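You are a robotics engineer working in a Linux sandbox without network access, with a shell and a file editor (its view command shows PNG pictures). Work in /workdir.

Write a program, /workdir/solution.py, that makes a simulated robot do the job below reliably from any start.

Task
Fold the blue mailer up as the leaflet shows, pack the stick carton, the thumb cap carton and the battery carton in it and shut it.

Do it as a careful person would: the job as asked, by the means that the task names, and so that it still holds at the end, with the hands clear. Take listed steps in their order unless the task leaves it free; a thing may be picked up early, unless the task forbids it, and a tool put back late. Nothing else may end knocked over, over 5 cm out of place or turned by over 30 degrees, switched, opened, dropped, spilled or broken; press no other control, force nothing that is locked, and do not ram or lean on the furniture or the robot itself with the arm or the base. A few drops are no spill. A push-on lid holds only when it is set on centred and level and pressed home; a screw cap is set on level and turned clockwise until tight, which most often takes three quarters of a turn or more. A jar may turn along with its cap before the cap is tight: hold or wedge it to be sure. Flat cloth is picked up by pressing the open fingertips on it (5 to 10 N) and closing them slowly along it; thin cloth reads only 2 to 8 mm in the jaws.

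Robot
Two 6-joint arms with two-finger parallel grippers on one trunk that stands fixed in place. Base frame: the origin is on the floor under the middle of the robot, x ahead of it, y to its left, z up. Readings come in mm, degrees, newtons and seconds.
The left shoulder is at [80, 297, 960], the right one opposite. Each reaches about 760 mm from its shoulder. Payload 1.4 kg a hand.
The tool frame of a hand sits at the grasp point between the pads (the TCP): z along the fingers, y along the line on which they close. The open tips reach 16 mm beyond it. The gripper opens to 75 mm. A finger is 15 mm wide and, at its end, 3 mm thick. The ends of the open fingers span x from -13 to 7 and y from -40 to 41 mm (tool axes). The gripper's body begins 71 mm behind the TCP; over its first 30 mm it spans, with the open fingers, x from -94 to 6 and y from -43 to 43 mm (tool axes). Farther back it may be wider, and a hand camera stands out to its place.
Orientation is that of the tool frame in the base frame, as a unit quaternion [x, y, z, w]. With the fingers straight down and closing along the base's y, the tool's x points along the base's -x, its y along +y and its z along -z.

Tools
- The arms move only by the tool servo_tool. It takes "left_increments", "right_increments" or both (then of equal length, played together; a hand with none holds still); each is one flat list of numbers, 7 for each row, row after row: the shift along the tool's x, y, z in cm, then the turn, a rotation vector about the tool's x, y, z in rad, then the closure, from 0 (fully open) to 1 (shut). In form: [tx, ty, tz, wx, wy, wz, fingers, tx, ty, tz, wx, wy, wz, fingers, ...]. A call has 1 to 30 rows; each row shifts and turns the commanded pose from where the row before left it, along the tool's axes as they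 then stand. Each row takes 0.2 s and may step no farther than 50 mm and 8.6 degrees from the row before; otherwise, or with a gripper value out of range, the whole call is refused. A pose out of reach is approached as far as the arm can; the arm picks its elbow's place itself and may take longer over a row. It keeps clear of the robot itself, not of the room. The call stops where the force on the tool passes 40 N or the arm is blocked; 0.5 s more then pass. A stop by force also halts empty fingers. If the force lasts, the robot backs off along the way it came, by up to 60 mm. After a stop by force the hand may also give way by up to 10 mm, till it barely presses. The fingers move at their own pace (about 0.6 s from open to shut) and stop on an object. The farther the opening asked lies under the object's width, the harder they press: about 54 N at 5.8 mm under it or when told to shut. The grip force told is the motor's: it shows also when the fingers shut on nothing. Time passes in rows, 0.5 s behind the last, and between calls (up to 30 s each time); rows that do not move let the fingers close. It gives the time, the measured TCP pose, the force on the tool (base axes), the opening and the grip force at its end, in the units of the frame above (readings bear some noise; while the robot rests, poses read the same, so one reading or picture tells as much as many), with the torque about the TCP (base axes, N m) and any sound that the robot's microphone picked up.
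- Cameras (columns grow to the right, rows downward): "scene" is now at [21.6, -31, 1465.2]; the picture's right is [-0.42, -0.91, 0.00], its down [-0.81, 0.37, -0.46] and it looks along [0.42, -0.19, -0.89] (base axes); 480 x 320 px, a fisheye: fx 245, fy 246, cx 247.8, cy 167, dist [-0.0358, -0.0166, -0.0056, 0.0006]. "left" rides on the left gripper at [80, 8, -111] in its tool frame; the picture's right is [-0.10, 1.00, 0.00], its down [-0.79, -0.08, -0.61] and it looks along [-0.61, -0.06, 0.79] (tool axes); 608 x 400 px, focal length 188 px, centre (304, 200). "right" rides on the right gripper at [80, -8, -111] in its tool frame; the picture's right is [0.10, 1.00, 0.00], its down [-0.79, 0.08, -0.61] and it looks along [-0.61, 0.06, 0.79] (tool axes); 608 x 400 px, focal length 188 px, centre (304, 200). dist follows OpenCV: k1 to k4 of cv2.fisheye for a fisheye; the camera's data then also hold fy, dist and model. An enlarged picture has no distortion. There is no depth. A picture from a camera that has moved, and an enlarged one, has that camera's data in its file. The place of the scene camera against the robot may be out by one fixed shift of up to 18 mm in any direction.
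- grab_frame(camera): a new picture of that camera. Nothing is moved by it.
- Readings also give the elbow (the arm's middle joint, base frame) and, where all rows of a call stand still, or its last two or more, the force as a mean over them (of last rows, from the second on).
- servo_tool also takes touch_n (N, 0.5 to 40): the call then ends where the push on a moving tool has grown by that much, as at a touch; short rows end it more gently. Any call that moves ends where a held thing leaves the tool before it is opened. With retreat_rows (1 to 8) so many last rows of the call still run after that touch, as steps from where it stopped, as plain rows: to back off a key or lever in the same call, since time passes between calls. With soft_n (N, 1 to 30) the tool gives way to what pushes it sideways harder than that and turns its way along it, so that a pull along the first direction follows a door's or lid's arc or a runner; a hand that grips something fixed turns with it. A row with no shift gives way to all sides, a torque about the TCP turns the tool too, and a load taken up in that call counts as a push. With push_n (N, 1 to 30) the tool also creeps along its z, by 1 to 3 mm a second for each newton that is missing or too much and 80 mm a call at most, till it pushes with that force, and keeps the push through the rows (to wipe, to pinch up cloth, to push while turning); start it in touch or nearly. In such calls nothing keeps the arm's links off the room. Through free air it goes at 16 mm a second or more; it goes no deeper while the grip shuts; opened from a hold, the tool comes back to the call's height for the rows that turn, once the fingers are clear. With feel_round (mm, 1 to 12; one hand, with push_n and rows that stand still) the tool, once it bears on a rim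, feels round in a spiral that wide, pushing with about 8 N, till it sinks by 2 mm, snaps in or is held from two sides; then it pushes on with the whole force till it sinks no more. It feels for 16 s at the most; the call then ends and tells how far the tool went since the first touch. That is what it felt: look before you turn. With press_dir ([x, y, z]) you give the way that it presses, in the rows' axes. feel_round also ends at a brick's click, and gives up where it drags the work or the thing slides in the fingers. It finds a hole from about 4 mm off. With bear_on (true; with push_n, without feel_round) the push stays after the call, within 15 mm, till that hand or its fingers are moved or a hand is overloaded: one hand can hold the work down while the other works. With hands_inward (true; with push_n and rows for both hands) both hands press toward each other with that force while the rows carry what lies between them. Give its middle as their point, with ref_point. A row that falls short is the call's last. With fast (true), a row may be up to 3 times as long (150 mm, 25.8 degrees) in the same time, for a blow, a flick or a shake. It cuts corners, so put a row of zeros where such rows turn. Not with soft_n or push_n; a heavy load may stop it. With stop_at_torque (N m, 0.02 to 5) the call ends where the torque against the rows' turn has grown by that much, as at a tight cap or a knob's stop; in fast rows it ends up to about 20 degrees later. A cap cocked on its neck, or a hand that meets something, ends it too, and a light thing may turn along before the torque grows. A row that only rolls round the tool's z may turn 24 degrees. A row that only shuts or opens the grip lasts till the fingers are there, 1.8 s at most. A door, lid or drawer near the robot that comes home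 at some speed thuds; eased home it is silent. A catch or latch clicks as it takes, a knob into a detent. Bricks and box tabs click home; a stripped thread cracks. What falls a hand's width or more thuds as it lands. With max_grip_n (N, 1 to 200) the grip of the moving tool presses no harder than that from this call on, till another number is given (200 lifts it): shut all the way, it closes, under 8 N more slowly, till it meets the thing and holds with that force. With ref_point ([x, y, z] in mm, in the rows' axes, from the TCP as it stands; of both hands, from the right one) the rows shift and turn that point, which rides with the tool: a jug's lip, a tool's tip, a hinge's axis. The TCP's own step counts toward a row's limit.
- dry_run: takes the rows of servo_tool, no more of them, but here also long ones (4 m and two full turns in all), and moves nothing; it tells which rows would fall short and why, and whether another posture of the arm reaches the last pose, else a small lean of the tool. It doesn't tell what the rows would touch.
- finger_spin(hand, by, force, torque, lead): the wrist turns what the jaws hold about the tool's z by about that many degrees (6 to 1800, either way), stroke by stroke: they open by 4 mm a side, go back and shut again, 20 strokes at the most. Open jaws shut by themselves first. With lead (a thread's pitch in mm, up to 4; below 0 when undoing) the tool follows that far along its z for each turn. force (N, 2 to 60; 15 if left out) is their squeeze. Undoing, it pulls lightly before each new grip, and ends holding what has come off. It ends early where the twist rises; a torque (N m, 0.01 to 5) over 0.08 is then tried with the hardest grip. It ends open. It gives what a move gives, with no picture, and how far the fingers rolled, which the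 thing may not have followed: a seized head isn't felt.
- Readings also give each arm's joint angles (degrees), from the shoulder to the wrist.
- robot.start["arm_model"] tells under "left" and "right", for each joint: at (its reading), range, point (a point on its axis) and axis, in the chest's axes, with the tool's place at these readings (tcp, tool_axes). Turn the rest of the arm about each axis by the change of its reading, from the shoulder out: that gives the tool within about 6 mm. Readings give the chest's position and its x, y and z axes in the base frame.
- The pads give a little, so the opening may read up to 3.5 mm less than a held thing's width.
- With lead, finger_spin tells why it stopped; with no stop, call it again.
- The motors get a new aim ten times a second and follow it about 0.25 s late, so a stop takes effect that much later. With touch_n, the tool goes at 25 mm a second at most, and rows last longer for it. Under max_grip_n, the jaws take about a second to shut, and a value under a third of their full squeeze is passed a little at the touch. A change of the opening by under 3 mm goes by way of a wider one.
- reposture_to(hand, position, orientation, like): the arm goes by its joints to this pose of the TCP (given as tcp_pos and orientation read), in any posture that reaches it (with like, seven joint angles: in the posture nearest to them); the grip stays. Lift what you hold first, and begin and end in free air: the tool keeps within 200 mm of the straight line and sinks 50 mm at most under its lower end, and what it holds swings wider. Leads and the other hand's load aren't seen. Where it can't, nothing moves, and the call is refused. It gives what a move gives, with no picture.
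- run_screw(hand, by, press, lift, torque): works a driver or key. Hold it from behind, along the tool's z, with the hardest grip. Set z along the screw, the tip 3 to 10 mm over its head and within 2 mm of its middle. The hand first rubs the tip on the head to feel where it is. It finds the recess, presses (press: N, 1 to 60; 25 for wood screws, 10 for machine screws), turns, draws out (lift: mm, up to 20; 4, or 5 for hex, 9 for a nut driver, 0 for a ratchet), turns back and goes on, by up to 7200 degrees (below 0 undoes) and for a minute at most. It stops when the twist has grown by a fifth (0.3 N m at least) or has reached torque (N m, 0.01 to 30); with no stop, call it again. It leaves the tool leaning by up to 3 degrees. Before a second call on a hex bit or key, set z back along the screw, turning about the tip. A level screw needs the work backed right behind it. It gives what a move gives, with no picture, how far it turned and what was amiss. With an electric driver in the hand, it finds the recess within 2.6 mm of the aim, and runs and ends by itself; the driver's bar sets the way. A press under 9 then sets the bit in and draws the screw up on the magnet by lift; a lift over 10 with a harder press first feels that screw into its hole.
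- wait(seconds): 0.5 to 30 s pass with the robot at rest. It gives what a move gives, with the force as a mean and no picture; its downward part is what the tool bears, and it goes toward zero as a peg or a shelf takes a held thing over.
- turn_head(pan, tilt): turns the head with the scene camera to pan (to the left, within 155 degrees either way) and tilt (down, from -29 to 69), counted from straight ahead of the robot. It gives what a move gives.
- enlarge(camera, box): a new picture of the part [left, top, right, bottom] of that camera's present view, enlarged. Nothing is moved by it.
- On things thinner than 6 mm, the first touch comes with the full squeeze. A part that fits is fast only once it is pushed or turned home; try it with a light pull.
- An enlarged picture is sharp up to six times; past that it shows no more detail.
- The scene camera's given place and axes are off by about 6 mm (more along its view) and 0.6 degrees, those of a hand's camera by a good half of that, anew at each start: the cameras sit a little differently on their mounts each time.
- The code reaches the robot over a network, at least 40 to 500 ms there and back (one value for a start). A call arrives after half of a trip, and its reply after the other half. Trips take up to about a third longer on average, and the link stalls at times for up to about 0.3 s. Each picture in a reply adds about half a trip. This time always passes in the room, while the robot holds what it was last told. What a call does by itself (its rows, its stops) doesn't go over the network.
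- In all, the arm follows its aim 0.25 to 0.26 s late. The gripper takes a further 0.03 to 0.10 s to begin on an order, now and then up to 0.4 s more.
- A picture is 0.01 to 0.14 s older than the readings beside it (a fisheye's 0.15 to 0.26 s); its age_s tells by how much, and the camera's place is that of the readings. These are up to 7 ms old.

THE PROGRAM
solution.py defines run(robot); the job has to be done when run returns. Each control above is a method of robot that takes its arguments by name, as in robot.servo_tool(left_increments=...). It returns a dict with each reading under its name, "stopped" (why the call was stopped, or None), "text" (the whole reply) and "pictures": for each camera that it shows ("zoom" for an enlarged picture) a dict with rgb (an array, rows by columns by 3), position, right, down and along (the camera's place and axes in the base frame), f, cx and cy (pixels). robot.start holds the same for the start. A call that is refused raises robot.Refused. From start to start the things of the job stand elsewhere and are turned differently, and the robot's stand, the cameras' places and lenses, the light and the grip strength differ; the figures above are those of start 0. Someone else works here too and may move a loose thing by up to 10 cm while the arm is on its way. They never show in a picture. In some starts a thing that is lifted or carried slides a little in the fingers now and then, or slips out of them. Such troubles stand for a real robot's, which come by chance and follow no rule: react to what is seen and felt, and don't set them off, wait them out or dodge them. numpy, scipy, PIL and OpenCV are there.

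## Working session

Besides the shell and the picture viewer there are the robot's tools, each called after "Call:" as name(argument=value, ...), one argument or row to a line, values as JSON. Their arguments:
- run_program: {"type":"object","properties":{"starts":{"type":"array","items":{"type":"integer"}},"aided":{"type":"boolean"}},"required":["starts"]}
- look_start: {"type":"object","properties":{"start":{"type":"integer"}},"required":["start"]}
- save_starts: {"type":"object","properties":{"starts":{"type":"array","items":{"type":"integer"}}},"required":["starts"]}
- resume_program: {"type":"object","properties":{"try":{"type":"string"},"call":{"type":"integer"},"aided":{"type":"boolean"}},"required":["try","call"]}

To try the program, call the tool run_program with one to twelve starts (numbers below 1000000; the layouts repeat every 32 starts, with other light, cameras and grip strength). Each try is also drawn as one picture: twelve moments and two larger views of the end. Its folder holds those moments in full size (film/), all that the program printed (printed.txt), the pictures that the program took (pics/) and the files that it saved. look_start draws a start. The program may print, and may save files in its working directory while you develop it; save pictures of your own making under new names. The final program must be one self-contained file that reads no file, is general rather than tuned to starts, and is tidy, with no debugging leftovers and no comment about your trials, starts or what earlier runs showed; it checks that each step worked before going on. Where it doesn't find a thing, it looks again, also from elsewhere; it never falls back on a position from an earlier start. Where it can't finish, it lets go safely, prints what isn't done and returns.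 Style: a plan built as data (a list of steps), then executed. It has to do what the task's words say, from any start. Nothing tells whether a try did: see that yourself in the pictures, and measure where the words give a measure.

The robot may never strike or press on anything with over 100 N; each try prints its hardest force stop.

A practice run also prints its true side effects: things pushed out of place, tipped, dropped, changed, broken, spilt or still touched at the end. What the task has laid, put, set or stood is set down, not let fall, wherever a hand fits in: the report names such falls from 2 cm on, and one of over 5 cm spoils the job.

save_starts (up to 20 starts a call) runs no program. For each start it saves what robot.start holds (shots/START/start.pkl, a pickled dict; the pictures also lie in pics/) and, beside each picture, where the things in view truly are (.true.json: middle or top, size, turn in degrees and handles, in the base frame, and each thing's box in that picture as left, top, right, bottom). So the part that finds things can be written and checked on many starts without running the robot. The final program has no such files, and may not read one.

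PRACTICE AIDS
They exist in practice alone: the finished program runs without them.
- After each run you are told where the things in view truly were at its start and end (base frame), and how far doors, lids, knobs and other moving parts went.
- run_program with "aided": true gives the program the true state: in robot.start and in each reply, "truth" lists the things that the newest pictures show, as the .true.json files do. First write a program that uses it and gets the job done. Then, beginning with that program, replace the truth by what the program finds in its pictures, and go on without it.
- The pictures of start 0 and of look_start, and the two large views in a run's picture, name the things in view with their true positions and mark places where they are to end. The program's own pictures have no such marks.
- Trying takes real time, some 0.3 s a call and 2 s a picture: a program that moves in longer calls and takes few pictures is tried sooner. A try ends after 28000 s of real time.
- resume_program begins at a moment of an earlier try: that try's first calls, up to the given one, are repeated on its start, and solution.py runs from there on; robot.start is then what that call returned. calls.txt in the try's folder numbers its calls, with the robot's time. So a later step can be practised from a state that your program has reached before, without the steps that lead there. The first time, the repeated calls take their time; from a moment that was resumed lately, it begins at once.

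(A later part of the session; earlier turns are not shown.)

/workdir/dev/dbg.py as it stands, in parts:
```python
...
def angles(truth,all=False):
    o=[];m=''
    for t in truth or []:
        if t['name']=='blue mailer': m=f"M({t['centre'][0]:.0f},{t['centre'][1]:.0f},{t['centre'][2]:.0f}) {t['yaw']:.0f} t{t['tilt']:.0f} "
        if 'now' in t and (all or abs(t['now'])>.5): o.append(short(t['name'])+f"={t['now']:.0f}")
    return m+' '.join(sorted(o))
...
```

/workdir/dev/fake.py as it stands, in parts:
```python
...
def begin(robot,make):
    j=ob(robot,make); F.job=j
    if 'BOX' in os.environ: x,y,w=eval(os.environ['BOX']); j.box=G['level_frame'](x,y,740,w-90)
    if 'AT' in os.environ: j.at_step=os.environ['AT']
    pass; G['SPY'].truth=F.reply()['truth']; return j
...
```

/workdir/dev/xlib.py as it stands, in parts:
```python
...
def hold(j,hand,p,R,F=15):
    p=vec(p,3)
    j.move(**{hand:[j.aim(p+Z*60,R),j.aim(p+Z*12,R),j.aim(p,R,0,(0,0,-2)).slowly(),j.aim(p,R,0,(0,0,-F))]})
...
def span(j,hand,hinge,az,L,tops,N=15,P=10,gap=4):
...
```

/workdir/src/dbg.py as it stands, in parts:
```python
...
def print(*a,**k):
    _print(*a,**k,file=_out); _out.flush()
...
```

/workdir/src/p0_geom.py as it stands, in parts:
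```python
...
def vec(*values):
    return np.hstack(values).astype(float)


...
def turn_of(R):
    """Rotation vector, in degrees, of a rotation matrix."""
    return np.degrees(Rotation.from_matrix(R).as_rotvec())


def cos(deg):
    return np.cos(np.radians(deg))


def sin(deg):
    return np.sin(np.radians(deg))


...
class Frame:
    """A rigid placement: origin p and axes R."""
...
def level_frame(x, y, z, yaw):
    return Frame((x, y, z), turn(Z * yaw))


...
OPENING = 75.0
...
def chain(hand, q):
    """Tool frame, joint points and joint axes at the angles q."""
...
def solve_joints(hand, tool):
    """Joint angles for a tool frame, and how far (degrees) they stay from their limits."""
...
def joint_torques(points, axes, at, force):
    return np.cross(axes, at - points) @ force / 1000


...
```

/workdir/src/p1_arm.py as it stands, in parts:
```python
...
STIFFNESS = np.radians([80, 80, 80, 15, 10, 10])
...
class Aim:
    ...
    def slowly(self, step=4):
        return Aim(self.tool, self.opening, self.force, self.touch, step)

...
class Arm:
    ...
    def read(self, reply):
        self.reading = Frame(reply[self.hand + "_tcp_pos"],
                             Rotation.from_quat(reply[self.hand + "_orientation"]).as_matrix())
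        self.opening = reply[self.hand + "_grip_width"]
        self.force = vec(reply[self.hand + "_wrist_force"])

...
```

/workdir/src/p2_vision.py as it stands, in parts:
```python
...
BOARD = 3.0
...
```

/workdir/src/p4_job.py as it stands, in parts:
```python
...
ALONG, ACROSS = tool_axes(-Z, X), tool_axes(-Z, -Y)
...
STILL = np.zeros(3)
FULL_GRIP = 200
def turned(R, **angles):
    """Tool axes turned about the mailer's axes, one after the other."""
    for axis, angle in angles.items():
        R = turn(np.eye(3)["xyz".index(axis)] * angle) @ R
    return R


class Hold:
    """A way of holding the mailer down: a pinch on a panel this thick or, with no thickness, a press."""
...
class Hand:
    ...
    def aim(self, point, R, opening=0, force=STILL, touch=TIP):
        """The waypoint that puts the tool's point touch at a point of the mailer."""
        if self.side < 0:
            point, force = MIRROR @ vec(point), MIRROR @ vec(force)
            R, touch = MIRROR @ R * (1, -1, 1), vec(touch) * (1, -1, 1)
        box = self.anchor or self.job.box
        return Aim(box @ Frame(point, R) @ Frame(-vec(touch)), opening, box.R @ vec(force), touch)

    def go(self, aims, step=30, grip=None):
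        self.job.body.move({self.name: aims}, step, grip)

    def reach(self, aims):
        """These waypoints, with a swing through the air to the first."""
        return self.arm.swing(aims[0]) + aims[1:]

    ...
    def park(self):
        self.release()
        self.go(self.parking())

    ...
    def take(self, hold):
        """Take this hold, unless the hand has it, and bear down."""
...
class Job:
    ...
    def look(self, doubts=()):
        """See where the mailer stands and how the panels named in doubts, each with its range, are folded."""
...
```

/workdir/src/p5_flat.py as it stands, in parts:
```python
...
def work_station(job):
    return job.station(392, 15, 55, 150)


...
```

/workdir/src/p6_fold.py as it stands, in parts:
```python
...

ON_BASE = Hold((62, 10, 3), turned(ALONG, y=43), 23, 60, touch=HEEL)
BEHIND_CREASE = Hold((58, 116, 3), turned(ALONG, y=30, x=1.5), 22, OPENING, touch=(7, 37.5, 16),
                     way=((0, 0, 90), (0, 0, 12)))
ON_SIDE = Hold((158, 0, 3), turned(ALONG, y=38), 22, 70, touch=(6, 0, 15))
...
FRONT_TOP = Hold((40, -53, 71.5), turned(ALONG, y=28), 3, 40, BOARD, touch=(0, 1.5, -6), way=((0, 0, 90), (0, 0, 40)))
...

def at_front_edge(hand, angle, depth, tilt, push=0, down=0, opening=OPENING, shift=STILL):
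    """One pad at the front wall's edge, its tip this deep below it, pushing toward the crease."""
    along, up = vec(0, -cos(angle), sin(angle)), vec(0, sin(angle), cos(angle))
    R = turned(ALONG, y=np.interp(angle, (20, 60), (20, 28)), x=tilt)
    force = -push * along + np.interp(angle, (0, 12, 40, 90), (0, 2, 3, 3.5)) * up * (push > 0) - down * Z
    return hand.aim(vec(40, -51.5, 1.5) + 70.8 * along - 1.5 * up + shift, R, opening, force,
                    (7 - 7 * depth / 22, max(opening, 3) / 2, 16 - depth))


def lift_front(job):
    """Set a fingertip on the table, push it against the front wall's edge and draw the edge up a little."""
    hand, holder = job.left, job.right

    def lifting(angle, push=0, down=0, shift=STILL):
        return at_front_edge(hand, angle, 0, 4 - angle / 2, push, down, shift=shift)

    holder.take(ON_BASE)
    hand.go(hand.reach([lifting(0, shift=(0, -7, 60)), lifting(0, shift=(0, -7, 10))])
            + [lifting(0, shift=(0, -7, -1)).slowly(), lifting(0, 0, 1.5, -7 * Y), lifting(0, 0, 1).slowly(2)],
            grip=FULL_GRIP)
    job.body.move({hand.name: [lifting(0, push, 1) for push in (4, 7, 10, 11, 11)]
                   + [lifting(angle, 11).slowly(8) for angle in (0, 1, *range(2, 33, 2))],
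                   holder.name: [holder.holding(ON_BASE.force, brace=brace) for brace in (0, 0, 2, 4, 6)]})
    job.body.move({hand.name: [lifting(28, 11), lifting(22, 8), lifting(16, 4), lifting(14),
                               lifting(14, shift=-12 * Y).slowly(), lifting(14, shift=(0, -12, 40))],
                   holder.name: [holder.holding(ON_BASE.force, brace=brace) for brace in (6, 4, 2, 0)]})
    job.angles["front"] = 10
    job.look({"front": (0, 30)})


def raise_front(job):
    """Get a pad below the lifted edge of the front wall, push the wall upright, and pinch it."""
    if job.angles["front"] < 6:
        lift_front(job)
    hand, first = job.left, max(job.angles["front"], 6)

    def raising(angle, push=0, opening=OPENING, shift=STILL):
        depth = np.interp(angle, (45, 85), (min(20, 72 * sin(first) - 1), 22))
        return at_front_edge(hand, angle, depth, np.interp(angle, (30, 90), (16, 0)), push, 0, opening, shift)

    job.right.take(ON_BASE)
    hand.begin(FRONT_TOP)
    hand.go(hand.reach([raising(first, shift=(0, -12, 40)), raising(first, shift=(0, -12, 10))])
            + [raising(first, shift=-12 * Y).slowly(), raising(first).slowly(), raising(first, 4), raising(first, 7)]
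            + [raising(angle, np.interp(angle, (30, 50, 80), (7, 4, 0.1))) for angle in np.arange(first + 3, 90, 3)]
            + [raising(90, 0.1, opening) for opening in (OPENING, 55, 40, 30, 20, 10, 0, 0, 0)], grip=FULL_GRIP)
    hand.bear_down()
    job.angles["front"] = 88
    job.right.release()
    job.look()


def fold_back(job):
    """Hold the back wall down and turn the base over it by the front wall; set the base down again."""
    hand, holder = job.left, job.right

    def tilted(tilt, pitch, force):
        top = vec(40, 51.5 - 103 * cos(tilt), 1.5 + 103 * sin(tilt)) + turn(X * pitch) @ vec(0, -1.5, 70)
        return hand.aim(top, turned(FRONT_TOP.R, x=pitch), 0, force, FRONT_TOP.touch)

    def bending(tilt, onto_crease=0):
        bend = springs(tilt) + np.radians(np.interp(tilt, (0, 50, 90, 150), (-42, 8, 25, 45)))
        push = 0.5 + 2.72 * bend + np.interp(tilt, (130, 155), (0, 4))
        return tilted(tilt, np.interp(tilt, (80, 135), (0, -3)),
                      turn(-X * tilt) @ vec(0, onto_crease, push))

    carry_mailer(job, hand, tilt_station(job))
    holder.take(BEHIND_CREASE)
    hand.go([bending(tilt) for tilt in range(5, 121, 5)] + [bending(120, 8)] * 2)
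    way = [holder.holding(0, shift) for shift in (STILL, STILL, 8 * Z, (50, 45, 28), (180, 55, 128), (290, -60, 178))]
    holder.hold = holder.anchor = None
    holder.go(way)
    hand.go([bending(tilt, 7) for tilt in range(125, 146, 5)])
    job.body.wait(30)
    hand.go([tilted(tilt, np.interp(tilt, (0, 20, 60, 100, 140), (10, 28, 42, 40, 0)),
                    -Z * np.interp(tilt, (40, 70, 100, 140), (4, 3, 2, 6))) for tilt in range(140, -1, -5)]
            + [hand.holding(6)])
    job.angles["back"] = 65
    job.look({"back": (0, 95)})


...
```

```bash
cd /workdir && ls runs/100_start3/pics | tail -22 | tr '\n' ' '; ls runs/100_start3/film; cat runs/100_start29/log.txt | cut -c1-150 | tail -22; grep -n "def lift" -A32 old/dev_explore/xlib.py | head -60
```

```text
251_zoom.json 251_zoom.png 252_zoom.json 252_zoom.png 259_zoom.json 259_zoom.png 266_zoom.json 266_zoom.png 271_zoom.json 271_zoom.png 274_zoom.json 274_zoom.png 280_zoom.json 280_zoom.png 285_zoom.json 285_zoom.png 296_zoom.json 296_zoom.png 300_zoom.json 300_zoom.png 303_zoom.json 303_zoom.png 00_0s.png
01_27s.png
02_75s.png
03_88s.png
04_131s.png
05_167s.png
06_242s.png
07_344s.png
08_507s.png
09_598s.png
10_705s.png
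11_823s.png
      44 r pick_up  [ 0. -1. -1.] F [-1.  0.  2.] w61.5 M(348,96,12) 
      45 r pick_up  [ 1. -2. -1.] F [-0. -0. -2.] w35.5 M(348,96,12) 
      46 r carry_aside  [ 0. -2. -0.] F [-0. -3. -0.] w35.5 M(348,96,12) 
      47 r carry_aside  [ 0.  0. 13.] F [-1. -3.  8.] w35.5 M(348,96,12) 
      48 r carry_aside  [ 2. -6. -6.] F [-1.  2. -1.] w50.4 M(348,96,12) 
      49 r park  [-0.  0.  1.] F [2. 3. 2.] w0.0 M(348,96,12) 
  ! failed 52 the thumb cap carton is not in sight ['clear_cartons:1179', 'find_cartons:1170', 'look_for:939'] M(348,96,12) 
      53 r park  [-0. -1.  1.] F [0. 2. 0.] w0.0 M(348,96,12) 
      54 l park  [ 0. -1.  1.] F [-1. -3. -2.] w0.0 M(348,96,12) 
      55 r park  [-0. -1.  1.] F [-0. -0.  0.] w0.0 M(348,96,12) 
  ! failed 58 the thumb cap carton is not in sight ['clear_cartons:1179', 'find_cartons:1170', 'look_for:939'] M(348,96,12) 
      59 r park  [-1. -1. -2.] F [ 1. -1.  0.] w0.0 M(348,96,12) 
      60 l park  [ 0. -1. -1.] F [ 1. -2. -0.] w0.0 M(348,96,12) 
      61 r park  [-1. -1. -2.] F [-0. -0.  1.] w0.0 M(348,96,12) 
  ! failed 64 the thumb cap carton is not in sight ['clear_cartons:1179', 'find_cartons:1170', 'look_for:939'] M(348,96,12) 
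      65 r park  [-0. -1. -2.] F [-1. -1. -2.] w0.0 M(348,96,12) 
      66 l park  [ 1.  2. -1.] F [ 1.  1. -0.] w0.0 M(348,96,12) 
      67 r park  [ 0. -0. -1.] F [ 0. -0. -1.] w0.0 M(348,96,12) 
  ! failed 70 the thumb cap carton is not in sight ['clear_cartons:1179', 'find_cartons:1170', 'look_for:939'] M(348,96,12) 
      71 r park  [0. 0. 1.] F [1. 2. 0.] w0.0 M(348,96,12) 
      72 l park  [-0.  2.  4.] F [1. 1. 0.] w0.0 M(348,96,12) 
2 clear the cartons away c72 177s the thumb cap carton is not in sight M(348,96,12) 
65:def lift(j,hand,hinge,az,L,strokes=(55,),N=13,P=6,gap=4,swings=range(-30,31,10),sides=(1,-1),skew=0):
66-    b=j.body; mv=lambda w,**k:j.move(**{hand:w},**k); d=lean(az,90); ax=np.cross(Z,d); arm=b.arms[hand]; G=min(75,L+gap+2)
67-    def A(a,side,swing,g=G,N=0,dz=0,w=G,off=0,T=0):
68-        R=turn(ax*a)@turn(Z*skew)@tool_axes(-Z,side*ax)@turn(Y*swing)
69-        inner=vec(-7*np.sign(swing)*min(1,abs(swing)/10),np.sign(R[:,1]@(turn(ax*a)@d))*w/2,16)
70-        return j.aim(vec(hinge,3+dz)+d*off,R,g,T*d-N*Z,inner)
71-    side,swing=best(j,hand,lambda s,w:[A(a,s,w) for a in (0,max(strokes))],[(abs(s)*.3,sd,s) for sd in sides for s in swings],10)
72-    S=lambda a,*r,**k:A(a,side,swing,*r,**k)
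73-    o=G-L-gap; a0=-np.degrees(3/G)-1.6
74-    mv(b.swing(hand,S(0,dz=70,off=o))+[S(0,dz=12,off=o),S(a0,N=2,off=o).slowly(),S(a0,N=N,off=o)]); tstat(j,'down',hand)
75-    for i,stroke in enumerate(strokes):
76-        w=L-1 if i==0 else L*cos(25); a0=a0*(i==0)
77-        mv([S(a0,(G+w-3)/2,N-3,w=w,T=2)]*2+[S(a0,w-3,N-3,w=w-3,T=2)]*3,grip=16); tstat(j,'near',hand)
78-        low=w-7
79-        mv([S(a0,low,N,w=w-2,T=1)]*2,grip=P); b.picture(hand); tstat(j,'shut',hand); w=max(arm.opening,w-8)
80-        mv([S(a,low,N,w=w) for a in (-3,-1.5,0,1.5,3,5,8,12)]); shot(j); tstat(j,'12',hand)
81-        if arm.opening<low+1 and 'BW' not in angles(SPY.truth): mv([S(0,G,0,dz=50)],grip=200); return False
82-        mv([S(a,0,N,w=w) for a in range(15,stroke+1,5)],grip=8); shot(j); tstat(j,'stroke',hand)
83-        if len(strokes)==1:
84-            mv([S(stroke,75,6)]*3+[S(stroke,75,0),S(stroke-10,75,0,dz=40),S(10,75,0,dz=110)],grip=200); return True
85-        mv([S(stroke,G,6)]*2+[S(a,G,6) for a in range(stroke,-1,-5)]+[S(0,G,6)])
86-    mv([S(0,G,0),S(0,G,0,dz=70)],grip=200); return True
87-def park(j,hand): j.move(**{hand:j.body.swing(hand,park_aim(hand))},step=45)
88-def elastic(a): return np.radians(min(a,0.44*a+5.5))
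89-def press(j,hand,H,F=22):
90-    "H(F,dz) -> aim"
91-    j.move(**{hand:j.body.swing(hand,H(dz=90))+[H(dz=12),H((0,0,-2)).slowly(),H((0,0,-F))]})
92-def hand_of(s): return 'right' if s>0 else 'left'
93-def HS(j,s): return lambda F=(0,0,0),dz=0: j.aim((150,-8,3+dz),turn(Y*36)@tool_axes(-Z,X),62,F,(6,0,15),s)
94-def unpress(j,hand,H): j.move(**{hand:[H(),H(),H(dz=10),H(dz=130)]})
95-def trim(j,hand,A,way,tries=3,most=6):
96-    arm=j.body.arms[hand]; add=0
97-    for i in range(tries):
```

```bash
cd /workdir && cat fake.py; sed -n 126,130p runs/100_start25/calls.txt; cat runs/100_start0/calls.txt | sed -n 125,131p
```

```text
"""offline kinematic run: python3 fake.py layouts... [-a arms check] [-s from:to]"""
import sys,pickle,numpy as np,os,glob,re,subprocess,copy,time
from scipy.spatial.transform import Rotation
src=''.join(open(f).read() for f in sorted(glob.glob('/workdir/src/p[0-9]*'))); G={'__name__':'sol'}; exec(compile(src,'sol','exec'),G); globals().update({k:v for k,v in G.items() if not k.startswith('__')})
LAY={}
for l in open('/workdir/lay.txt'):
    v=[int(x) for x in re.findall(r'-?\d+',l)]; LAY[v[0]]=dict(front=v[1],right=v[3],M=v[5:8])
class Fake:
    def __init__(s,n): s.start=pickle.load(open(f'/workdir/shots/{n}/start.pkl','rb'))
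    def reply(s):
        r=dict(s.start); r['text']=''; r['stopped']=None
        for h,a in s.job.body.arms.items():
            t=chain(h,a.joints)[0]; r[h+'_tcp_pos']=t.p; r[h+'_orientation']=Rotation.from_matrix(t.R).as_quat(); r[h+'_grip_width']=a.aim.opening; r[h+'_wrist_force']=[0,0,0]
        return r
    def __getattr__(s,k): return lambda **kw: s.reply()
LOW={}
orows=Arm.rows_to
def rows_to(a,aim):
    r=orows(a,aim); LOW['rows']=LOW.get('rows',0)+len(r)
    for k,v in((a.hand[0]+'m',solve_joints(a.hand,a.command)[1]),(a.hand[0]+'c',chest_clearance(a.command))):
        if v<LOW.get(k,99): LOW[k]=v; LOW[k+'@']=f"{J.box.inverse()(aim.tool.p).round()} q{solve_joints(a.hand,a.command)[0].round()}"
    return r
Arm.rows_to=rows_to
def balls(a):
    t,P,A=chain(a.hand,a.joints); w=a.aim.opening/2
    L=[((0,s*w,z),r) for s in(1,-1) for z,r in((12,5),(-10,10))]+[((x,s*(w+12),z),r) for s in(1,-1) for x,z,r in((-5,-35,14),(-35,-35,14),(-8,-58,16),(-45,-58,16),(-80,-60,14))]
    L+=[((x,y,-88),20) for x in(-12,-45,-76) for y in(-25,25)]+[((-44,0,z),34) for z in(-120,-150,-180)]+[((88,0,-124),24),((45,0,-135),10)]
    C=[t(p) for p,r in L]+[P[4],P[3],(P[3]+P[4])/2]+[P[2]+(P[3]-P[2])*k for k in(0,.2,.4,.6,.8)]; R=[r for p,r in L]+[45,45,40]+[45]*5
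    C+=[P[4]+A[4]*HANDS[a.hand]*k for k in(35,70)]; R+=[34,34]
    return np.array(C),np.array(R)
def cloud(w):
    P=[]
    out=[(7,16),(-6,16),(-27,-7),(-50,-33),(-70,-47),(-97,-55),(-97,-71),(7,-71),(7,16)]
    for (a,b) in zip(out,out[1:]):
        for k in np.linspace(0,1,9):
            x,z=np.array(a)+(np.array(b)-np.array(a))*k; th=np.interp(-z,(-16,10,45,65),(3,9,20,28))
            if x<-60: P+=[(x,y,z) for y in(-43,-20,0,20,43)]
            else: P+=[(x,s*(w/2+t),z) for s in(1,-1) for t in(0,th)]
    P+=[(x,y,z) for x in(-94,-60,-30,6) for y in(-43,-20,0,20,43) for z in(-71,-86,-101)]
    P+=[(88+a,b,-124+c) for a in(-17,17) for b in(-22,22) for c in(-17,17)]
    P+=[(-44+34*cos(a),34*sin(a),z) for a in range(0,360,45) for z in(-120,-150,-180)]
    return np.array(P,float)
def card_gap(tool,w,names,h):
    Fr=panel_frames(J.box,J.angles); C=tool(cloud(w)); best=(99,'')
    t,P,A=chain(h,solve_joints(h,tool)[0]); ax=A[4]*HANDS[h]; u=unit(np.cross(ax,A[3])); v=np.cross(ax,u)
    C=np.vstack([C]+[P[4]+ax*k+34*(u*cos(a)+v*sin(a)) for k in(30,65,100) for a in range(0,360,45)])
    for n in names:
        L=Fr[n].inverse()(C); O=PANELS[n].outline
        d=np.array([max(0,-cv2.pointPolygonTest(O,(float(p[0]),float(p[1])),True)) if abs(p[2])<40 else 99 for p in L])
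        D=np.hypot(d,np.maximum(np.abs(L[:,2]-1.5)-1.5,0))
        if D.min()<best[0]: best=(D.min(),f"{n} pt{tool.inverse()(C[D.argmin()]).round()} tip{J.box.inverse()(tool(TIP)).round()}")
    return best
omove=Body.move
def move(b,ways,step=30,grip=None):
    if '-a' in sys.argv:
        paths={h:b.arms[h].path(w,step) for h,w in ways.items()}
        for i in range(max(map(len,paths.values()))):
            S=[]
            for h,a in b.arms.items():
                c=copy.copy(a)
                if h in paths: c.aim=paths[h][min(i,len(paths[h])-1)]; c.joints=solve_joints(h,c.aim.tool)[0]
                S.append(balls(c))
            D=np.linalg.norm(S[0][0][:,None]-S[1][0],axis=2)-S[0][1][:,None]-S[1][1]
            if D.min()<LOW.get('arms',99): LOW['arms']=D.min(); LOW['arms@']=str([int(v) for v in np.unravel_index(D.argmin(),D.shape)])+sys._getframe(2).f_code.co_name
    if '-w' in sys.argv and J.angles['back']>50 and lo<=J.stepno<=21 and J.stepno!=18:
        for h,w in ways.items():
            for aim in b.arms[h].path(w,step):
                d,t=card_gap(aim.tool,aim.opening,('lid','tuck','left wing','right wing')+(('front','left inner','right inner','right wall') if 19<=J.stepno<=21 else ()),h)
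                if d<LOW.get('card',99): LOW['card']=d; LOW['card@']=h+' '+t+' '+sys._getframe(2).f_code.co_name
    return omove(b,ways,step,grip)
Body.move=move
Hand.pinches=lambda *a:True
Job.look=lambda *a,**k:0; Job.look_at_blank=lambda j:None; Job.look_for=lambda j,c:None
Body.picture=Body.close_up=lambda *a:None; Carton.fit=lambda c,v,n:c.frame
G['note_packed']=lambda j:(j.right.park(),j.packed.append(min((c for c in j.cartons if c not in j.packed),key=lambda c:distance(c.frame.p))))
G['sight_blank']=lambda *a:None; G['check_held']=lambda *a:None; G['survey']=lambda j:j.together(Hand.parking)
def wrapf(name):
    o=G[name]
    def f(job,c,*a):
        p=c.frame.p.copy(); r=o(job,c,*a)
        if r and name=='draw_near': t=job.right.arm.aim.tool(TIP); d=unit((t-p)*(1,1,0)); c.frame=Frame(vec((t-10*d)[:2],740),c.frame.R)
        if r: J.log.append(f"{name[0]}:{c.colour[0]}{tuple(c.frame.p[:2].astype(int).tolist())}")
        return r
    G[name]=f
wrapf('carry_aside'); wrapf('draw_near')
def fit(c,v,n): return c.frame if np.linalg.norm(n-c.frame.p)<1 else level_frame(*n,-90)
Carton.fit=fit
args=[a for a in sys.argv[1:] if a.isdigit()]; sel=[a for a in sys.argv if ':' in a]; lo,hi=map(int,sel[0].split(':')) if sel else(0,99)
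for n in map(int,args) if args else range(32):
    F=Fake(n); J=F.job=Job(F); L=LAY[n]; T={t['name']:t for f in glob.glob(f'/workdir/shots/{n}/pics/*.true.json') for t in __import__('json').load(open(f))['things']}
    J.box=level_frame(*L['M'][:2],740,L['M'][2]-90); t=J.table; t.front,t.right=L['front'],L['right']
    t.top=np.uint8((t.points[...,0]>t.front)&(t.points[...,0]<t.front+470)&(t.points[...,1]>t.right))
    for c in J.cartons: c.frame=level_frame(*T[c.name]['centre'][:2],740,T[c.name]['yaw'])
    J.log=[]
    for i,s in enumerate(make_plan(J)):
        if i>hi: break
        LOW.clear(); J.stepno=i
        try: s.action()
        except Failed as e: print(n,'FAILED',s.name,e)
        if i in(2,18): J.log.append('|')
        bad=[f"{k}={LOW[k]:.0f} {LOW[k+'@']}" for k,lim in(('lm',4),('rm',4),('lc',2),('rc',2),('arms',20),('card',4)) if LOW.get(k,99)<lim]
        if i>=lo and (bad or '-v' in sys.argv): print(n,i,s.name,LOW.get('rows'),*bad)
    print(n,*J.log)
125 299.6 s servo_tool
126 304.9 s servo_tool
127 310.3 s servo_tool
128 312.9 s servo_tool
129 313.1 s enlarge
130 313.8 s enlarge
131 315.6 s servo_tool
```

```bash
cd /workdir
python3 - <<'E'
import re
p='/workdir/src/p6_fold.py'; s=open(p).read()
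a=s.index('def at_front_edge'); b=s.index('def raise_front')
s=s[:a]+'''def lift_front(job):
    """Span the front wall, one fingertip pressed on its crease and the other pad at its edge, and tip the hand."""
    hand = job.left

    def spanning(angle, opening=OPENING, force=0, up=0, width=69):
        return hand.aim((30, -52, BOARD + up), turned(ALONG, y=4, x=-angle), opening, (0, force / 10, -force),
                        (4, -width / 2, 16))

    job.right.park()
    hand.go(hand.reach([spanning(-4, up=up, width=OPENING) for up in (50, 14)])
            + [spanning(-4, force=2, width=OPENING).slowly(), spanning(-4, force=18, width=OPENING)], grip=FULL_GRIP)
    hand.go([spanning(-4, 62, 18)] * 5 + [spanning(angle, 62, 18) for angle in (*np.arange(-3.5, 4, 0.75), 5, 7, 9)]
            + [spanning(angle, 62, 18) for angle in range(12, 43, 3)], grip=8)
    hand.go([spanning(42, OPENING, 6)] * 3 + [spanning(40), spanning(30, up=30), spanning(10, up=90)], grip=FULL_GRIP)
    hand.park()
    job.angles["front"] = 16
    job.look({"front": (0, 40)})


'''+s[b:]
a=s.index('def raise_front'); b=s.index('def fold_back')
s=s[:a]+'''def raise_front(job):
    """Get a pad below the lifted edge of the front wall, push the wall upright, and pinch it."""
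    if job.angles["front"] < 8:
        lift_front(job)
    hand, first = job.left, max(job.angles["front"], 8)

    def raising(angle, push=0, opening=OPENING, shift=STILL):
        along, up = vec(0, -cos(angle), sin(angle)), vec(0, sin(angle), cos(angle))
        depth = np.interp(angle, (45, 85), (min(20, 72 * sin(first) - 1), 22))
        R = turned(ALONG, y=np.interp(angle, (20, 60), (20, 28)), x=np.interp(angle, (30, 90), (16, 0)))
        force = -push * along + np.interp(angle, (0, 12, 40, 90), (0, 2, 3, 3.5)) * up * (push > 0)
        return hand.aim(vec(40, -51.5, 1.5) + 70.8 * along - 1.5 * up + shift, R, opening, force,
                        (7 - 7 * depth / 22, max(opening, 3) / 2, 16 - depth))

'''+s[s.index('    job.right.take(ON_BASE)\n    hand.begin(FRONT_TOP)'):b]+s[b:]
s=s.replace('ON_BASE = Hold((62, 10, 3), turned(ALONG, y=43), 23,','ON_BASE = Hold((62, 10, 3), turned(ALONG, y=43), 20,')
open(p,'w').write(s)

p='/workdir/fake.py'; s=open(p).read()
s=s.replace("for k,v in((a.hand[0]+'m'","for k,v in((a.hand[0]+'l',100-np.linalg.norm(a.command.p-chain(a.hand,a.joints)[0].p)),(a.hand[0]+'m'")
s=s.replace("(('lm',4),","(('ll',50),('rl',50),('lm',4),")
open(p,'w').write(s)
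E
sed -i 's/return job.station(392, 15, 55, 150)/return job.station(404, 15, 55, 150)/' src/p5_flat.py
python3 fake.py 21 16 25 10 18 | cut -c1-200
```

```text
21 5 lift the front wall's edge 80 ll=40 [-27. -67.  38.] q[ 35.  67.  68.  73.  67. -65.]
21 6 raise the front wall 94 rl=-7 [68. 10. 19.] q[ 32.  43. 119.   6.  62. -50.]
21 7 fold the back wall up 113 rl=-21 [ 60. 153.  21.] q[ 30.  68.  68.  39.  72. -59.]
21 8 fold the front wall up 88 ll=42 [-64. -52.  63.] q[ 27.  25. 128.  14.  60. -56.] rl=8 [163.   0.  19.] q[ 20.  40. 123.  16.  62. -65.]
21 9 fold the right back ear in 68 ll=42 [-64. -52.  63.] q[ 27.  25. 128.  14.  60. -56.]
21 10 fold the right front ear in 68 ll=42 [-64. -52.  63.] q[ 27.  25. 128.  14.  60. -56.]
21 11 fold the left back ear in 107 rl=38 [ 64. -52.  63.] q[ 32.  27. 125.  12.  62. -51.]
21 12 fold the left front ear in 68 rl=38 [ 64. -52.  63.] q[ 32.  27. 125.  12.  62. -51.]
21 13 loosen the left side flap 88 rl=38 [ 64. -52.  63.] q[ 32.  27. 125.  12.  62. -51.]
21 14 set the back wall upright 101 ll=42 [-64. -52.  63.] q[ 27.  25. 128.  14.  60. -56.] rl=16 [85. 15. 51.] q[ 41.  32. 129.  -6. 114.  30.]
21 15 roll the left wall over 138 ll=-33 [-87. -15.  90.] q[ 33.  24. 130.  23.  80. -56.] rl=16 [85. 15. 51.] q[ 41.  32. 129.  -6. 114.  30.]
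21 16 loosen the right side flap 121 ll=23 [-85. -13.  51.] q[ 37.  27. 131.   2. 108.  31.] rl=45 [85. 15. 51.] q[ 41.  30. 128.  -8. 116.  30.]
21 17 roll the right wall over 120 ll=27 [-85. -13.  51.] q[ 37.  27. 131.   2. 109.  31.] rl=-37 [ 87. -15.  90.] q[ 38.  28. 126.  23.  81. -52.]
21 18 open the box wide 89 ll=27 [-85. -13.  51.] q[ 37.  27. 131.   2. 109.  31.]
21 22 fold the tuck flap 127 ll=12 [-65. -52.  70.] q[ 15.  14. 157. -14.  58. -38.]
21 23 fold the right wing 66 ll=15 [-65. -52.  70.] q[ 22.  26. 135.   5.  52. -57.]
21 24 fold the left wing 89 ll=35 [-65. -52.  70.] q[ 22.  25. 135.   4.  49. -57.] rl=7 [ 65. -52.  70.] q[ 27.  28. 134.   2.  54. -50.]
21 25 shut the lid 168 ll=0 [-90. -22.  90.] q[ 23.  22. 132.  12.  85.  29.] rl=15 [ 26. -54.  90.] q[ 36.  27. 122.  16.  61. -43.]
21 c:w(620, -162) c:g(506, -174) c:o(614, -90) | |
16 3 lay the blank square 129 rl=29 [97.  4. 20.] q[33. 54. 85. 21. 89.  1.]
16 5 lift the front wall's edge 85 ll=36 [-27. -67.  38.] q[ 33.  76.  50.  83.  68. -67.] lm=-2 [-27. -67.  38.] q[ 33.  73.  50.  90.  66. -65.]
16 6 raise the front wall 94 ll=49 [-38. -81.  35.] q[ 41.  18. 135.  -7.  89. -52.] rl=-12 [68. 10. 19.] q[ 30.  48. 110.  13.  61. -53.]
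16 7 fold the back wall up 114 rl=-20 [ 60. 153.  21.] q[ 30.  68.  68.  39.  72. -59.]
16 8 fold the front wall up 88 ll=42 [-64. -52.  63.] q[ 27.  25. 128.  14.  60. -56.] rl=6 [163.   0.  19.] q[ 20.  41. 120.  17.  62. -65.]
16 9 fold the right back ear in 68 ll=42 [-64. -52.  63.] q[ 27.  25. 128.  14.  60. -56.]
16 10 fold the right front ear in 68 ll=42 [-64. -52.  63.] q[ 27.  25. 128.  14.  60. -56.]
16 11 fold the left back ear in 107 rl=38 [ 64. -52.  63.] q[ 32.  27. 125.  12.  62. -51.]
16 12 fold the left front ear in 68 rl=38 [ 64. -52.  63.] q[ 32.  27. 125.  12.  62. -51.]
16 13 loosen the left side flap 88 rl=38 [ 64. -52.  63.] q[ 32.  27. 125.  12.  62. -51.]
16 14 set the back wall upright 101 ll=42 [-64. -52.  63.] q[ 27.  25. 128.  14.  60. -56.] rl=16 [85. 15. 51.] q[ 41.  32. 129.  -6. 114.  30.]
16 15 roll the left wall over 138 ll=-33 [-87. -15.  90.] q[ 33.  24. 130.  23.  80. -56.] rl=16 [85. 15. 51.] q[ 41.  32. 129.  -6. 114.  30.]
16 16 loosen the right side flap 121 ll=23 [-85. -13.  51.] q[ 37.  27. 131.   2. 108.  31.] rl=45 [85. 15. 51.] q[ 41.  30. 128.  -8. 116.  30.]
16 17 roll the right wall over 120 ll=27 [-85. -13.  51.] q[ 37.  27. 131.   2. 109.  31.] rl=-37 [ 87. -15.  90.] q[ 38.  28. 126.  23.  81. -52.]
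16 18 open the box wide 89 ll=27 [-85. -13.  51.] q[ 37.  27. 131.   2. 109.  31.]
16 22 fold the tuck flap 127 ll=11 [-65. -52.  70.] q[ 14.  16. 154. -13.  58. -39.]
16 23 fold the right wing 66 ll=15 [-65. -52.  70.] q[ 22.  26. 135.   5.  52. -57.]
16 24 fold the left wing 89 ll=35 [-65. -52.  70.] q[ 22.  25. 135.   4.  49. -57.] rl=7 [ 65. -52.  70.] q[ 27.  28. 134.   2.  54. -50.]
16 25 shut the lid 168 ll=0 [-90. -22.  90.] q[ 23.  22. 132.  12.  85.  29.] rl=15 [ 26. -54.  90.] q[ 36.  27. 122.  16.  61. -43.]
16 c:w(588, -270) | | d:o(609, -187)
25 3 lay the blank square 126 rl=35 [100.  26.  20.] q[44. 52. 89. 21. 91. -0.]
25 5 lift the front wall's edge 80 ll=40 [-27. -67.  38.] q[ 35.  67.  68.  73.  67. -65.]
25 6 raise the front wall 94 rl=-7 [68. 10. 19.] q[ 32.  43. 119.   6.  62. -50.]
25 7 fold the back wall up 113 rl=-21 [ 60. 153.  21.] q[ 30.  68.  68.  39.  72. -59.]
25 8 fold the front wall up 88 ll=42 [-64. -52.  63.] q[ 27.  25. 128.  14.  60. -56.] rl=8 [163.   0.  19.] q[ 20.  40. 123.  16.  62. -65.]
25 9 fold the right back ear in 68 ll=42 [-64. -52.  63.] q[ 27.  25. 128.  14.  60. -56.]
25 10 fold the right front ear in 68 ll=42 [-64. -52.  63.] q[ 27.  25. 128.  14.  60. -56.]
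25 11 fold the left back ear in 107 rl=38 [ 64. -52.  63.] q[ 32.  27. 125.  12.  62. -51.]
25 12 fold the left front ear in 68 rl=38 [ 64. -52.  63.] q[ 32.  27. 125.  12.  62. -51.]
25 13 loosen the left side flap 88 rl=38 [ 64. -52.  63.] q[ 32.  27. 125.  12.  62. -51.]
25 14 set the back wall upright 101 ll=42 [-64. -52.  63.] q[ 27.  25. 128.  14.  60. -56.] rl=16 [85. 15. 51.] q[ 41.  32. 129.  -6. 114.  30.]
25 15 roll the left wall over 138 ll=-33 [-87. -15.  90.] q[ 33.  24. 130.  23.  80. -56.] rl=16 [85. 15. 51.] q[ 41.  32. 129.  -6. 114.  30.]
25 16 loosen the right side flap 121 ll=23 [-85. -13.  51.] q[ 37.  27. 131.   2. 108.  31.] rl=45 [85. 15. 51.] q[ 41.  30. 128.  -8. 116.  30.]
25 17 roll the right wall over 120 ll=27 [-85. -13.  51.] q[ 37.  27. 131.   2. 109.  31.] rl=-37 [ 87. -15.  90.] q[ 38.  28. 126.  23.  81. -52.]
25 18 open the box wide 89 ll=27 [-85. -13.  51.] q[ 37.  27. 131.   2. 109.  31.]
25 22 fold the tuck flap 127 ll=12 [-65. -52.  70.] q[ 15.  14. 157. -14.  58. -38.]
25 23 fold the right wing 66 ll=15 [-65. -52.  70.] q[ 22.  26. 135.   5.  52. -57.]
25 24 fold the left wing 89 ll=35 [-65. -52.  70.] q[ 22.  25. 135.   4.  49. -57.] rl=7 [ 65. -52.  70.] q[ 27.  28. 134.   2.  54. -50.]
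25 25 shut the lid 168 ll=0 [-90. -22.  90.] q[ 23.  22. 132.  12.  85.  29.] rl=15 [ 26. -54.  90.] q[ 36.  27. 122.  16.  61. -43.]
25 c:g(508, -206) c:o(574, -206) | |
10 3 lay the blank square 159 rl=13 [99.  3. 20.] q[51. 69. 61. 22. 91.  0.]
10 5 lift the front wall's edge 85 ll=42 [-27. -67.  38.] q[ 30.  62.  77.  70.  68. -69.]
10 6 raise the front wall 96 ll=48 [-38. -82.  31.] q[ 39.  10. 148. -12.  89. -54.] rl=-18 [68. 10. 19.] q[ 38.  47. 113.   7.  63. -44.]
10 7 fold the back wall up 113 rl=-29 [ 60. 153.  21.] q[ 33.  73.  60.  43.  73. -56.]
10 8 fold the front wall up 90 ll=45 [-64. -52.  63.] q[ 23.  24. 130.  16.  59. -60.] rl=-2 [163.   0.  19.] q[ 26.  42. 120.  14.  64. -57.]
10 9 fold the right back ear in 68 ll=45 [-64. -52.  63.] q[ 23.  24. 130.  16.  59. -60.]
10 10 fold the right front ear in 68 ll=45 [-64. -52.  63.] q[ 23.  24. 130.  16.  59. -60.]
10 11 fold the left back ear in 107 rl=35 [ 64. -52.  63.] q[ 35.  29. 123.  11.  63. -48.]
10 12 fold the left front ear in 68 rl=35 [ 64. -52.  63.] q[ 35.  29. 123.  11.  63. -48.]
10 13 loosen the left side flap 88 rl=35 [ 64. -52.  63.] q[ 35.  29. 123.  11.  63. -48.]
10 14 set the back wall upright 101 ll=45 [-64. -52.  63.] q[ 23.  24. 130.  16.  59. -60.] rl=15 [85. 15. 51.] q[ 44.  34. 124.  -3. 115.  33.]
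10 15 roll the left wall over 138 ll=-31 [-87. -15.  90.] q[ 30.  22. 133.  22.  79. -59.] rl=15 [85. 15. 51.] q[ 44.  34. 124.  -3. 115.  33.]
10 16 loosen the right side flap 121 ll=24 [-85. -13.  51.] q[ 34.  25. 135.  -1. 106.  28.] rl=44 [85. 15. 51.] q[ 44.  33. 123.  -5. 117.  33.]
10 17 roll the right wall over 120 ll=27 [-85. -13.  51.] q[ 34.  25. 135.  -1. 107.  28.] rl=-39 [ 87. -15.  90.] q[ 40.  30. 122.  24.  82. -50.]
10 18 open the box wide 88 ll=27 [-85. -13.  51.] q[ 34.  25. 135.  -1. 107.  28.]
10 22 fold the tuck flap 127 ll=13 [-65. -52.  70.] q[ 14.  14. 157. -14.  58. -39.] rm=3 [ 47. 107. 206.] q[ 27.  56.  30.  74.  60. -58.]
10 23 fold the right wing 66 ll=20 [-65. -52.  70.] q[ 18.  25. 136.   9.  51. -63.]
10 24 fold the left wing 89 ll=38 [-65. -52.  70.] q[ 18.  24. 135.   8.  48. -63.] rl=3 [ 65. -52.  70.] q[ 30.  30. 132.  -0.  55. -46.]
10 25 shut the lid 173 ll=4 [-90. -22.  90.] q[ 19.  20. 133.  12.  83.  25.] rl=11 [ 26. -54.  90.] q[ 39.  30. 119.  16.  62. -40.]
10 c:o(512, -88) c:w(584, -88) d:g(564, 22) c:g(650, -88) | |
18 FAILED clear the cartons away there is no room for the cartons
18 3 lay the blank square 142 rl=10 [102.  13.  20.] q[42. 72. 56. 23. 91.  0.]
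18 5 lift the front wall's edge 95 ll=35 [-27. -67.  38.] q[ 27.  79.  44.  88.  70. -72.] lm=-7 [-27. -67.  38.] q[ 27.  76.  44.  95.  69. -70.]
18 6 raise the front wall 95 ll=45 [-38. -81.  35.] q[ 32.  18. 134.  -6.  85. -61.] rl=-26 [68. 10. 19.] q[ 32.  56.  97.  18.  62. -50.]
18 7 fold the back wall up 115 rl=-27 [ 60. 153.  21.] q[ 33.  72.  60.  43.  73. -56.]
18 8 fold the front wall up 92 ll=43 [-64. -52.  63.] q[ 23.  28. 123.  18.  59. -61.] rl=-7 [163.   0.  19.] q[ 23.  47. 110.  20.  63. -61.]
18 9 fold the right back ear in 68 ll=43 [-64. -52.  63.] q[ 23.  28. 123.  18.  59. -61.]
18 10 fold the right front ear in 68 ll=43 [-64. -52.  63.] q[ 23.  28. 123.  18.  59. -61.]
18 11 fold the left back ear in 106 rl=34 [ 64. -52.  63.] q[ 32.  33. 117.  15.  62. -51.]
18 12 fold the left front ear in 68 rl=34 [ 64. -52.  63.] q[ 32.  33. 117.  15.  62. -51.]
18 13 loosen the left side flap 88 rl=34 [ 64. -52.  63.] q[ 32.  33. 117.  15.  62. -51.]
18 14 set the back wall upright 97 ll=43 [-64. -52.  63.] q[ 23.  28. 123.  18.  59. -61.] rl=11 [85. 15. 51.] q[ 40.  37. 121.  -2. 114.  30.]
18 15 roll the left wall over 134 ll=-37 [-87. -15.  90.] q[ 29.  27. 127.  24.  79. -60.] rl=11 [85. 15. 51.] q[ 40.  37. 121.  -2. 114.  30.]
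18 16 loosen the right side flap 121 ll=20 [-85. -13.  51.] q[ 32.  29. 129.   1. 106.  26.] rl=41 [85. 15. 51.] q[ 40.  35. 120.  -5. 115.  30.]
18 17 roll the right wall over 120 ll=23 [-85. -13.  51.] q[ 33.  29. 129.   1. 107.  26.] rl=-44 [ 87. -15.  90.] q[ 37.  34. 118.  26.  81. -52.]
18 18 open the box wide 88 ll=23 [-85. -13.  51.] q[ 33.  29. 129.   1. 107.  26.]
18 20 pack the second carton 159 rl=49 [253. 196.  27.] q[ 25.  83.  38.  15.  93. -87.]
18 FAILED pack the third carton the thumb cap carton is out of reach
18 22 fold the tuck flap 125 ll=8 [-65. -52.  70.] q[ 13.  20. 148. -10.  57. -41.] rm=-1 [123. 117. 240.] q[ 15.  61.  15.  89.  49. -67.]
18 23 fold the right wing 65 ll=16 [-65. -52.  70.] q[ 17.  30. 129.  12.  51. -63.]
18 24 fold the left wing 89 ll=35 [-65. -52.  70.] q[ 17.  28. 128.  11.  48. -63.] rl=0 [ 65. -52.  70.] q[ 27.  33. 126.   4.  54. -49.]
18 25 shut the lid 168 ll=0 [-90. -22.  90.] q[ 19.  25. 127.  14.  83.  25.] rl=11 [ 26. -54.  90.] q[ 36.  33. 113.  19.  61. -43.]
18 c:o(586, -94) | | d:w(585, -68)
```

```bash
cd /workdir && cat > x/lead.py <<'E'
import glob,numpy as np
src=''.join(open(f).read() for f in sorted(glob.glob('/workdir/src/p[0-9]*'))); exec(src)
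np.set_printoptions(precision=1,suppress=True)
def lead(name,M,hold,F,brace=0):
    box=level_frame(M[0],M[1],740,M[2]-90); tool=box@Frame(hold.point,hold.R)@Frame(-hold.touch)
    q=solve_joints('right',tool)[0]; t,P,A=chain('right',q)
    l=joint_torques(P,A,t(hold.touch),box.R@vec(0,-brace,-F))/STIFFNESS; g=chain('right',q+l)[0]
    print(name,M,F,brace,'dist %.0f ang %.1f'%(np.linalg.norm(g.p-t.p),np.linalg.norm(turn_of(t.R.T@g.R))),l)
for n,M in(('ok',(369,51,-3)),('ok',(375,54,-6)),('ok',(385,54,-11)),('BL',(394,53,-16)),('ok',(387,63,0)),('BL',(394,66,-4)),('ok',(394,56,0)),('BL',(400,59,-3)),('ok',(405,54,2)),('BL',(410,57,-1)),('ok',(375,68,0)),('BL',(382,71,-5))): lead(n,M,ON_BASE,23,6)
lead('BL',(394,70,-13),ON_BASE,23)
lead('ok',(394,53,-16),ON_BASE,23)
lead('ok',(424,60,-8),ON_BASE,23)
for M in((356,59,0),(378,54,-2),(352,93,0)): lead('crease',M,BEHIND_CREASE,22)
lead('side',(427,87,0),ON_SIDE,22)
lead('base',(434,87,0),ON_BASE,20)
E
python3 x/lead.py
```

```text
ok (369, 51, -3) 23 6 dist 142 ang 26.0 [ 1.3  7.4  5.5 11.9  3.7  1.8]
ok (375, 54, -6) 23 6 dist 144 ang 26.2 [ 1.4  7.4  5.5 12.3  2.9  1.8]
ok (385, 54, -11) 23 6 dist 147 ang 26.5 [ 1.5  7.4  5.5 12.7  1.7  1.8]
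BL (394, 53, -16) 23 6 dist 148 ang 26.6 [ 1.6  7.4  5.5 13.   0.6  1.8]
ok (387, 63, 0) 23 6 dist 146 ang 26.3 [ 1.3  7.8  5.7 11.5  4.6  1.8]
BL (394, 66, -4) 23 6 dist 149 ang 26.7 [ 1.4  7.8  5.7 12.   3.5  1.8]
ok (394, 56, 0) 23 6 dist 145 ang 26.2 [ 1.3  7.8  5.7 11.4  4.9  1.8]
BL (400, 59, -3) 23 6 dist 148 ang 26.5 [ 1.4  7.9  5.7 11.8  4.1  1.8]
ok (405, 54, 2) 23 6 dist 146 ang 26.2 [ 1.2  8.   5.7 10.9  5.7  1.8]
BL (410, 57, -1) 23 6 dist 148 ang 26.5 [ 1.3  8.   5.8 11.4  4.8  1.8]
ok (375, 68, 0) 23 6 dist 145 ang 26.3 [ 1.3  7.7  5.7 11.7  4.2  1.8]
BL (382, 71, -5) 23 6 dist 148 ang 26.6 [ 1.4  7.7  5.7 12.3  2.9  1.8]
BL (394, 70, -13) 23 0 dist 126 ang 21.8 [0.  7.  4.4 9.5 6.2 0. ]
ok (394, 53, -16) 23 0 dist 124 ang 21.6 [0.  6.8 4.3 9.7 5.9 0. ]
ok (424, 60, -8) 23 0 dist 126 ang 21.3 [ 0.   7.3  4.4  8.1  7.7 -0. ]
crease (356, 59, 0) 22 0 dist 108 ang 14.2 [ 0.   7.7  4.   1.4  6.9 -2.2]
crease (378, 54, -2) 22 0 dist 111 ang 14.4 [ 0.   7.9  4.1  1.4  6.9 -2.2]
crease (352, 93, 0) 22 0 dist 115 ang 15.0 [ 0.   8.   4.2  1.9  6.8 -2.2]
side (427, 87, 0) 22 0 dist 96 ang 16.4 [ 0.   6.4  3.7  4.2  8.  -0. ]
base (434, 87, 0) 20 0 dist 114 ang 18.4 [0.  6.8 4.  6.  7.6 0. ]
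```

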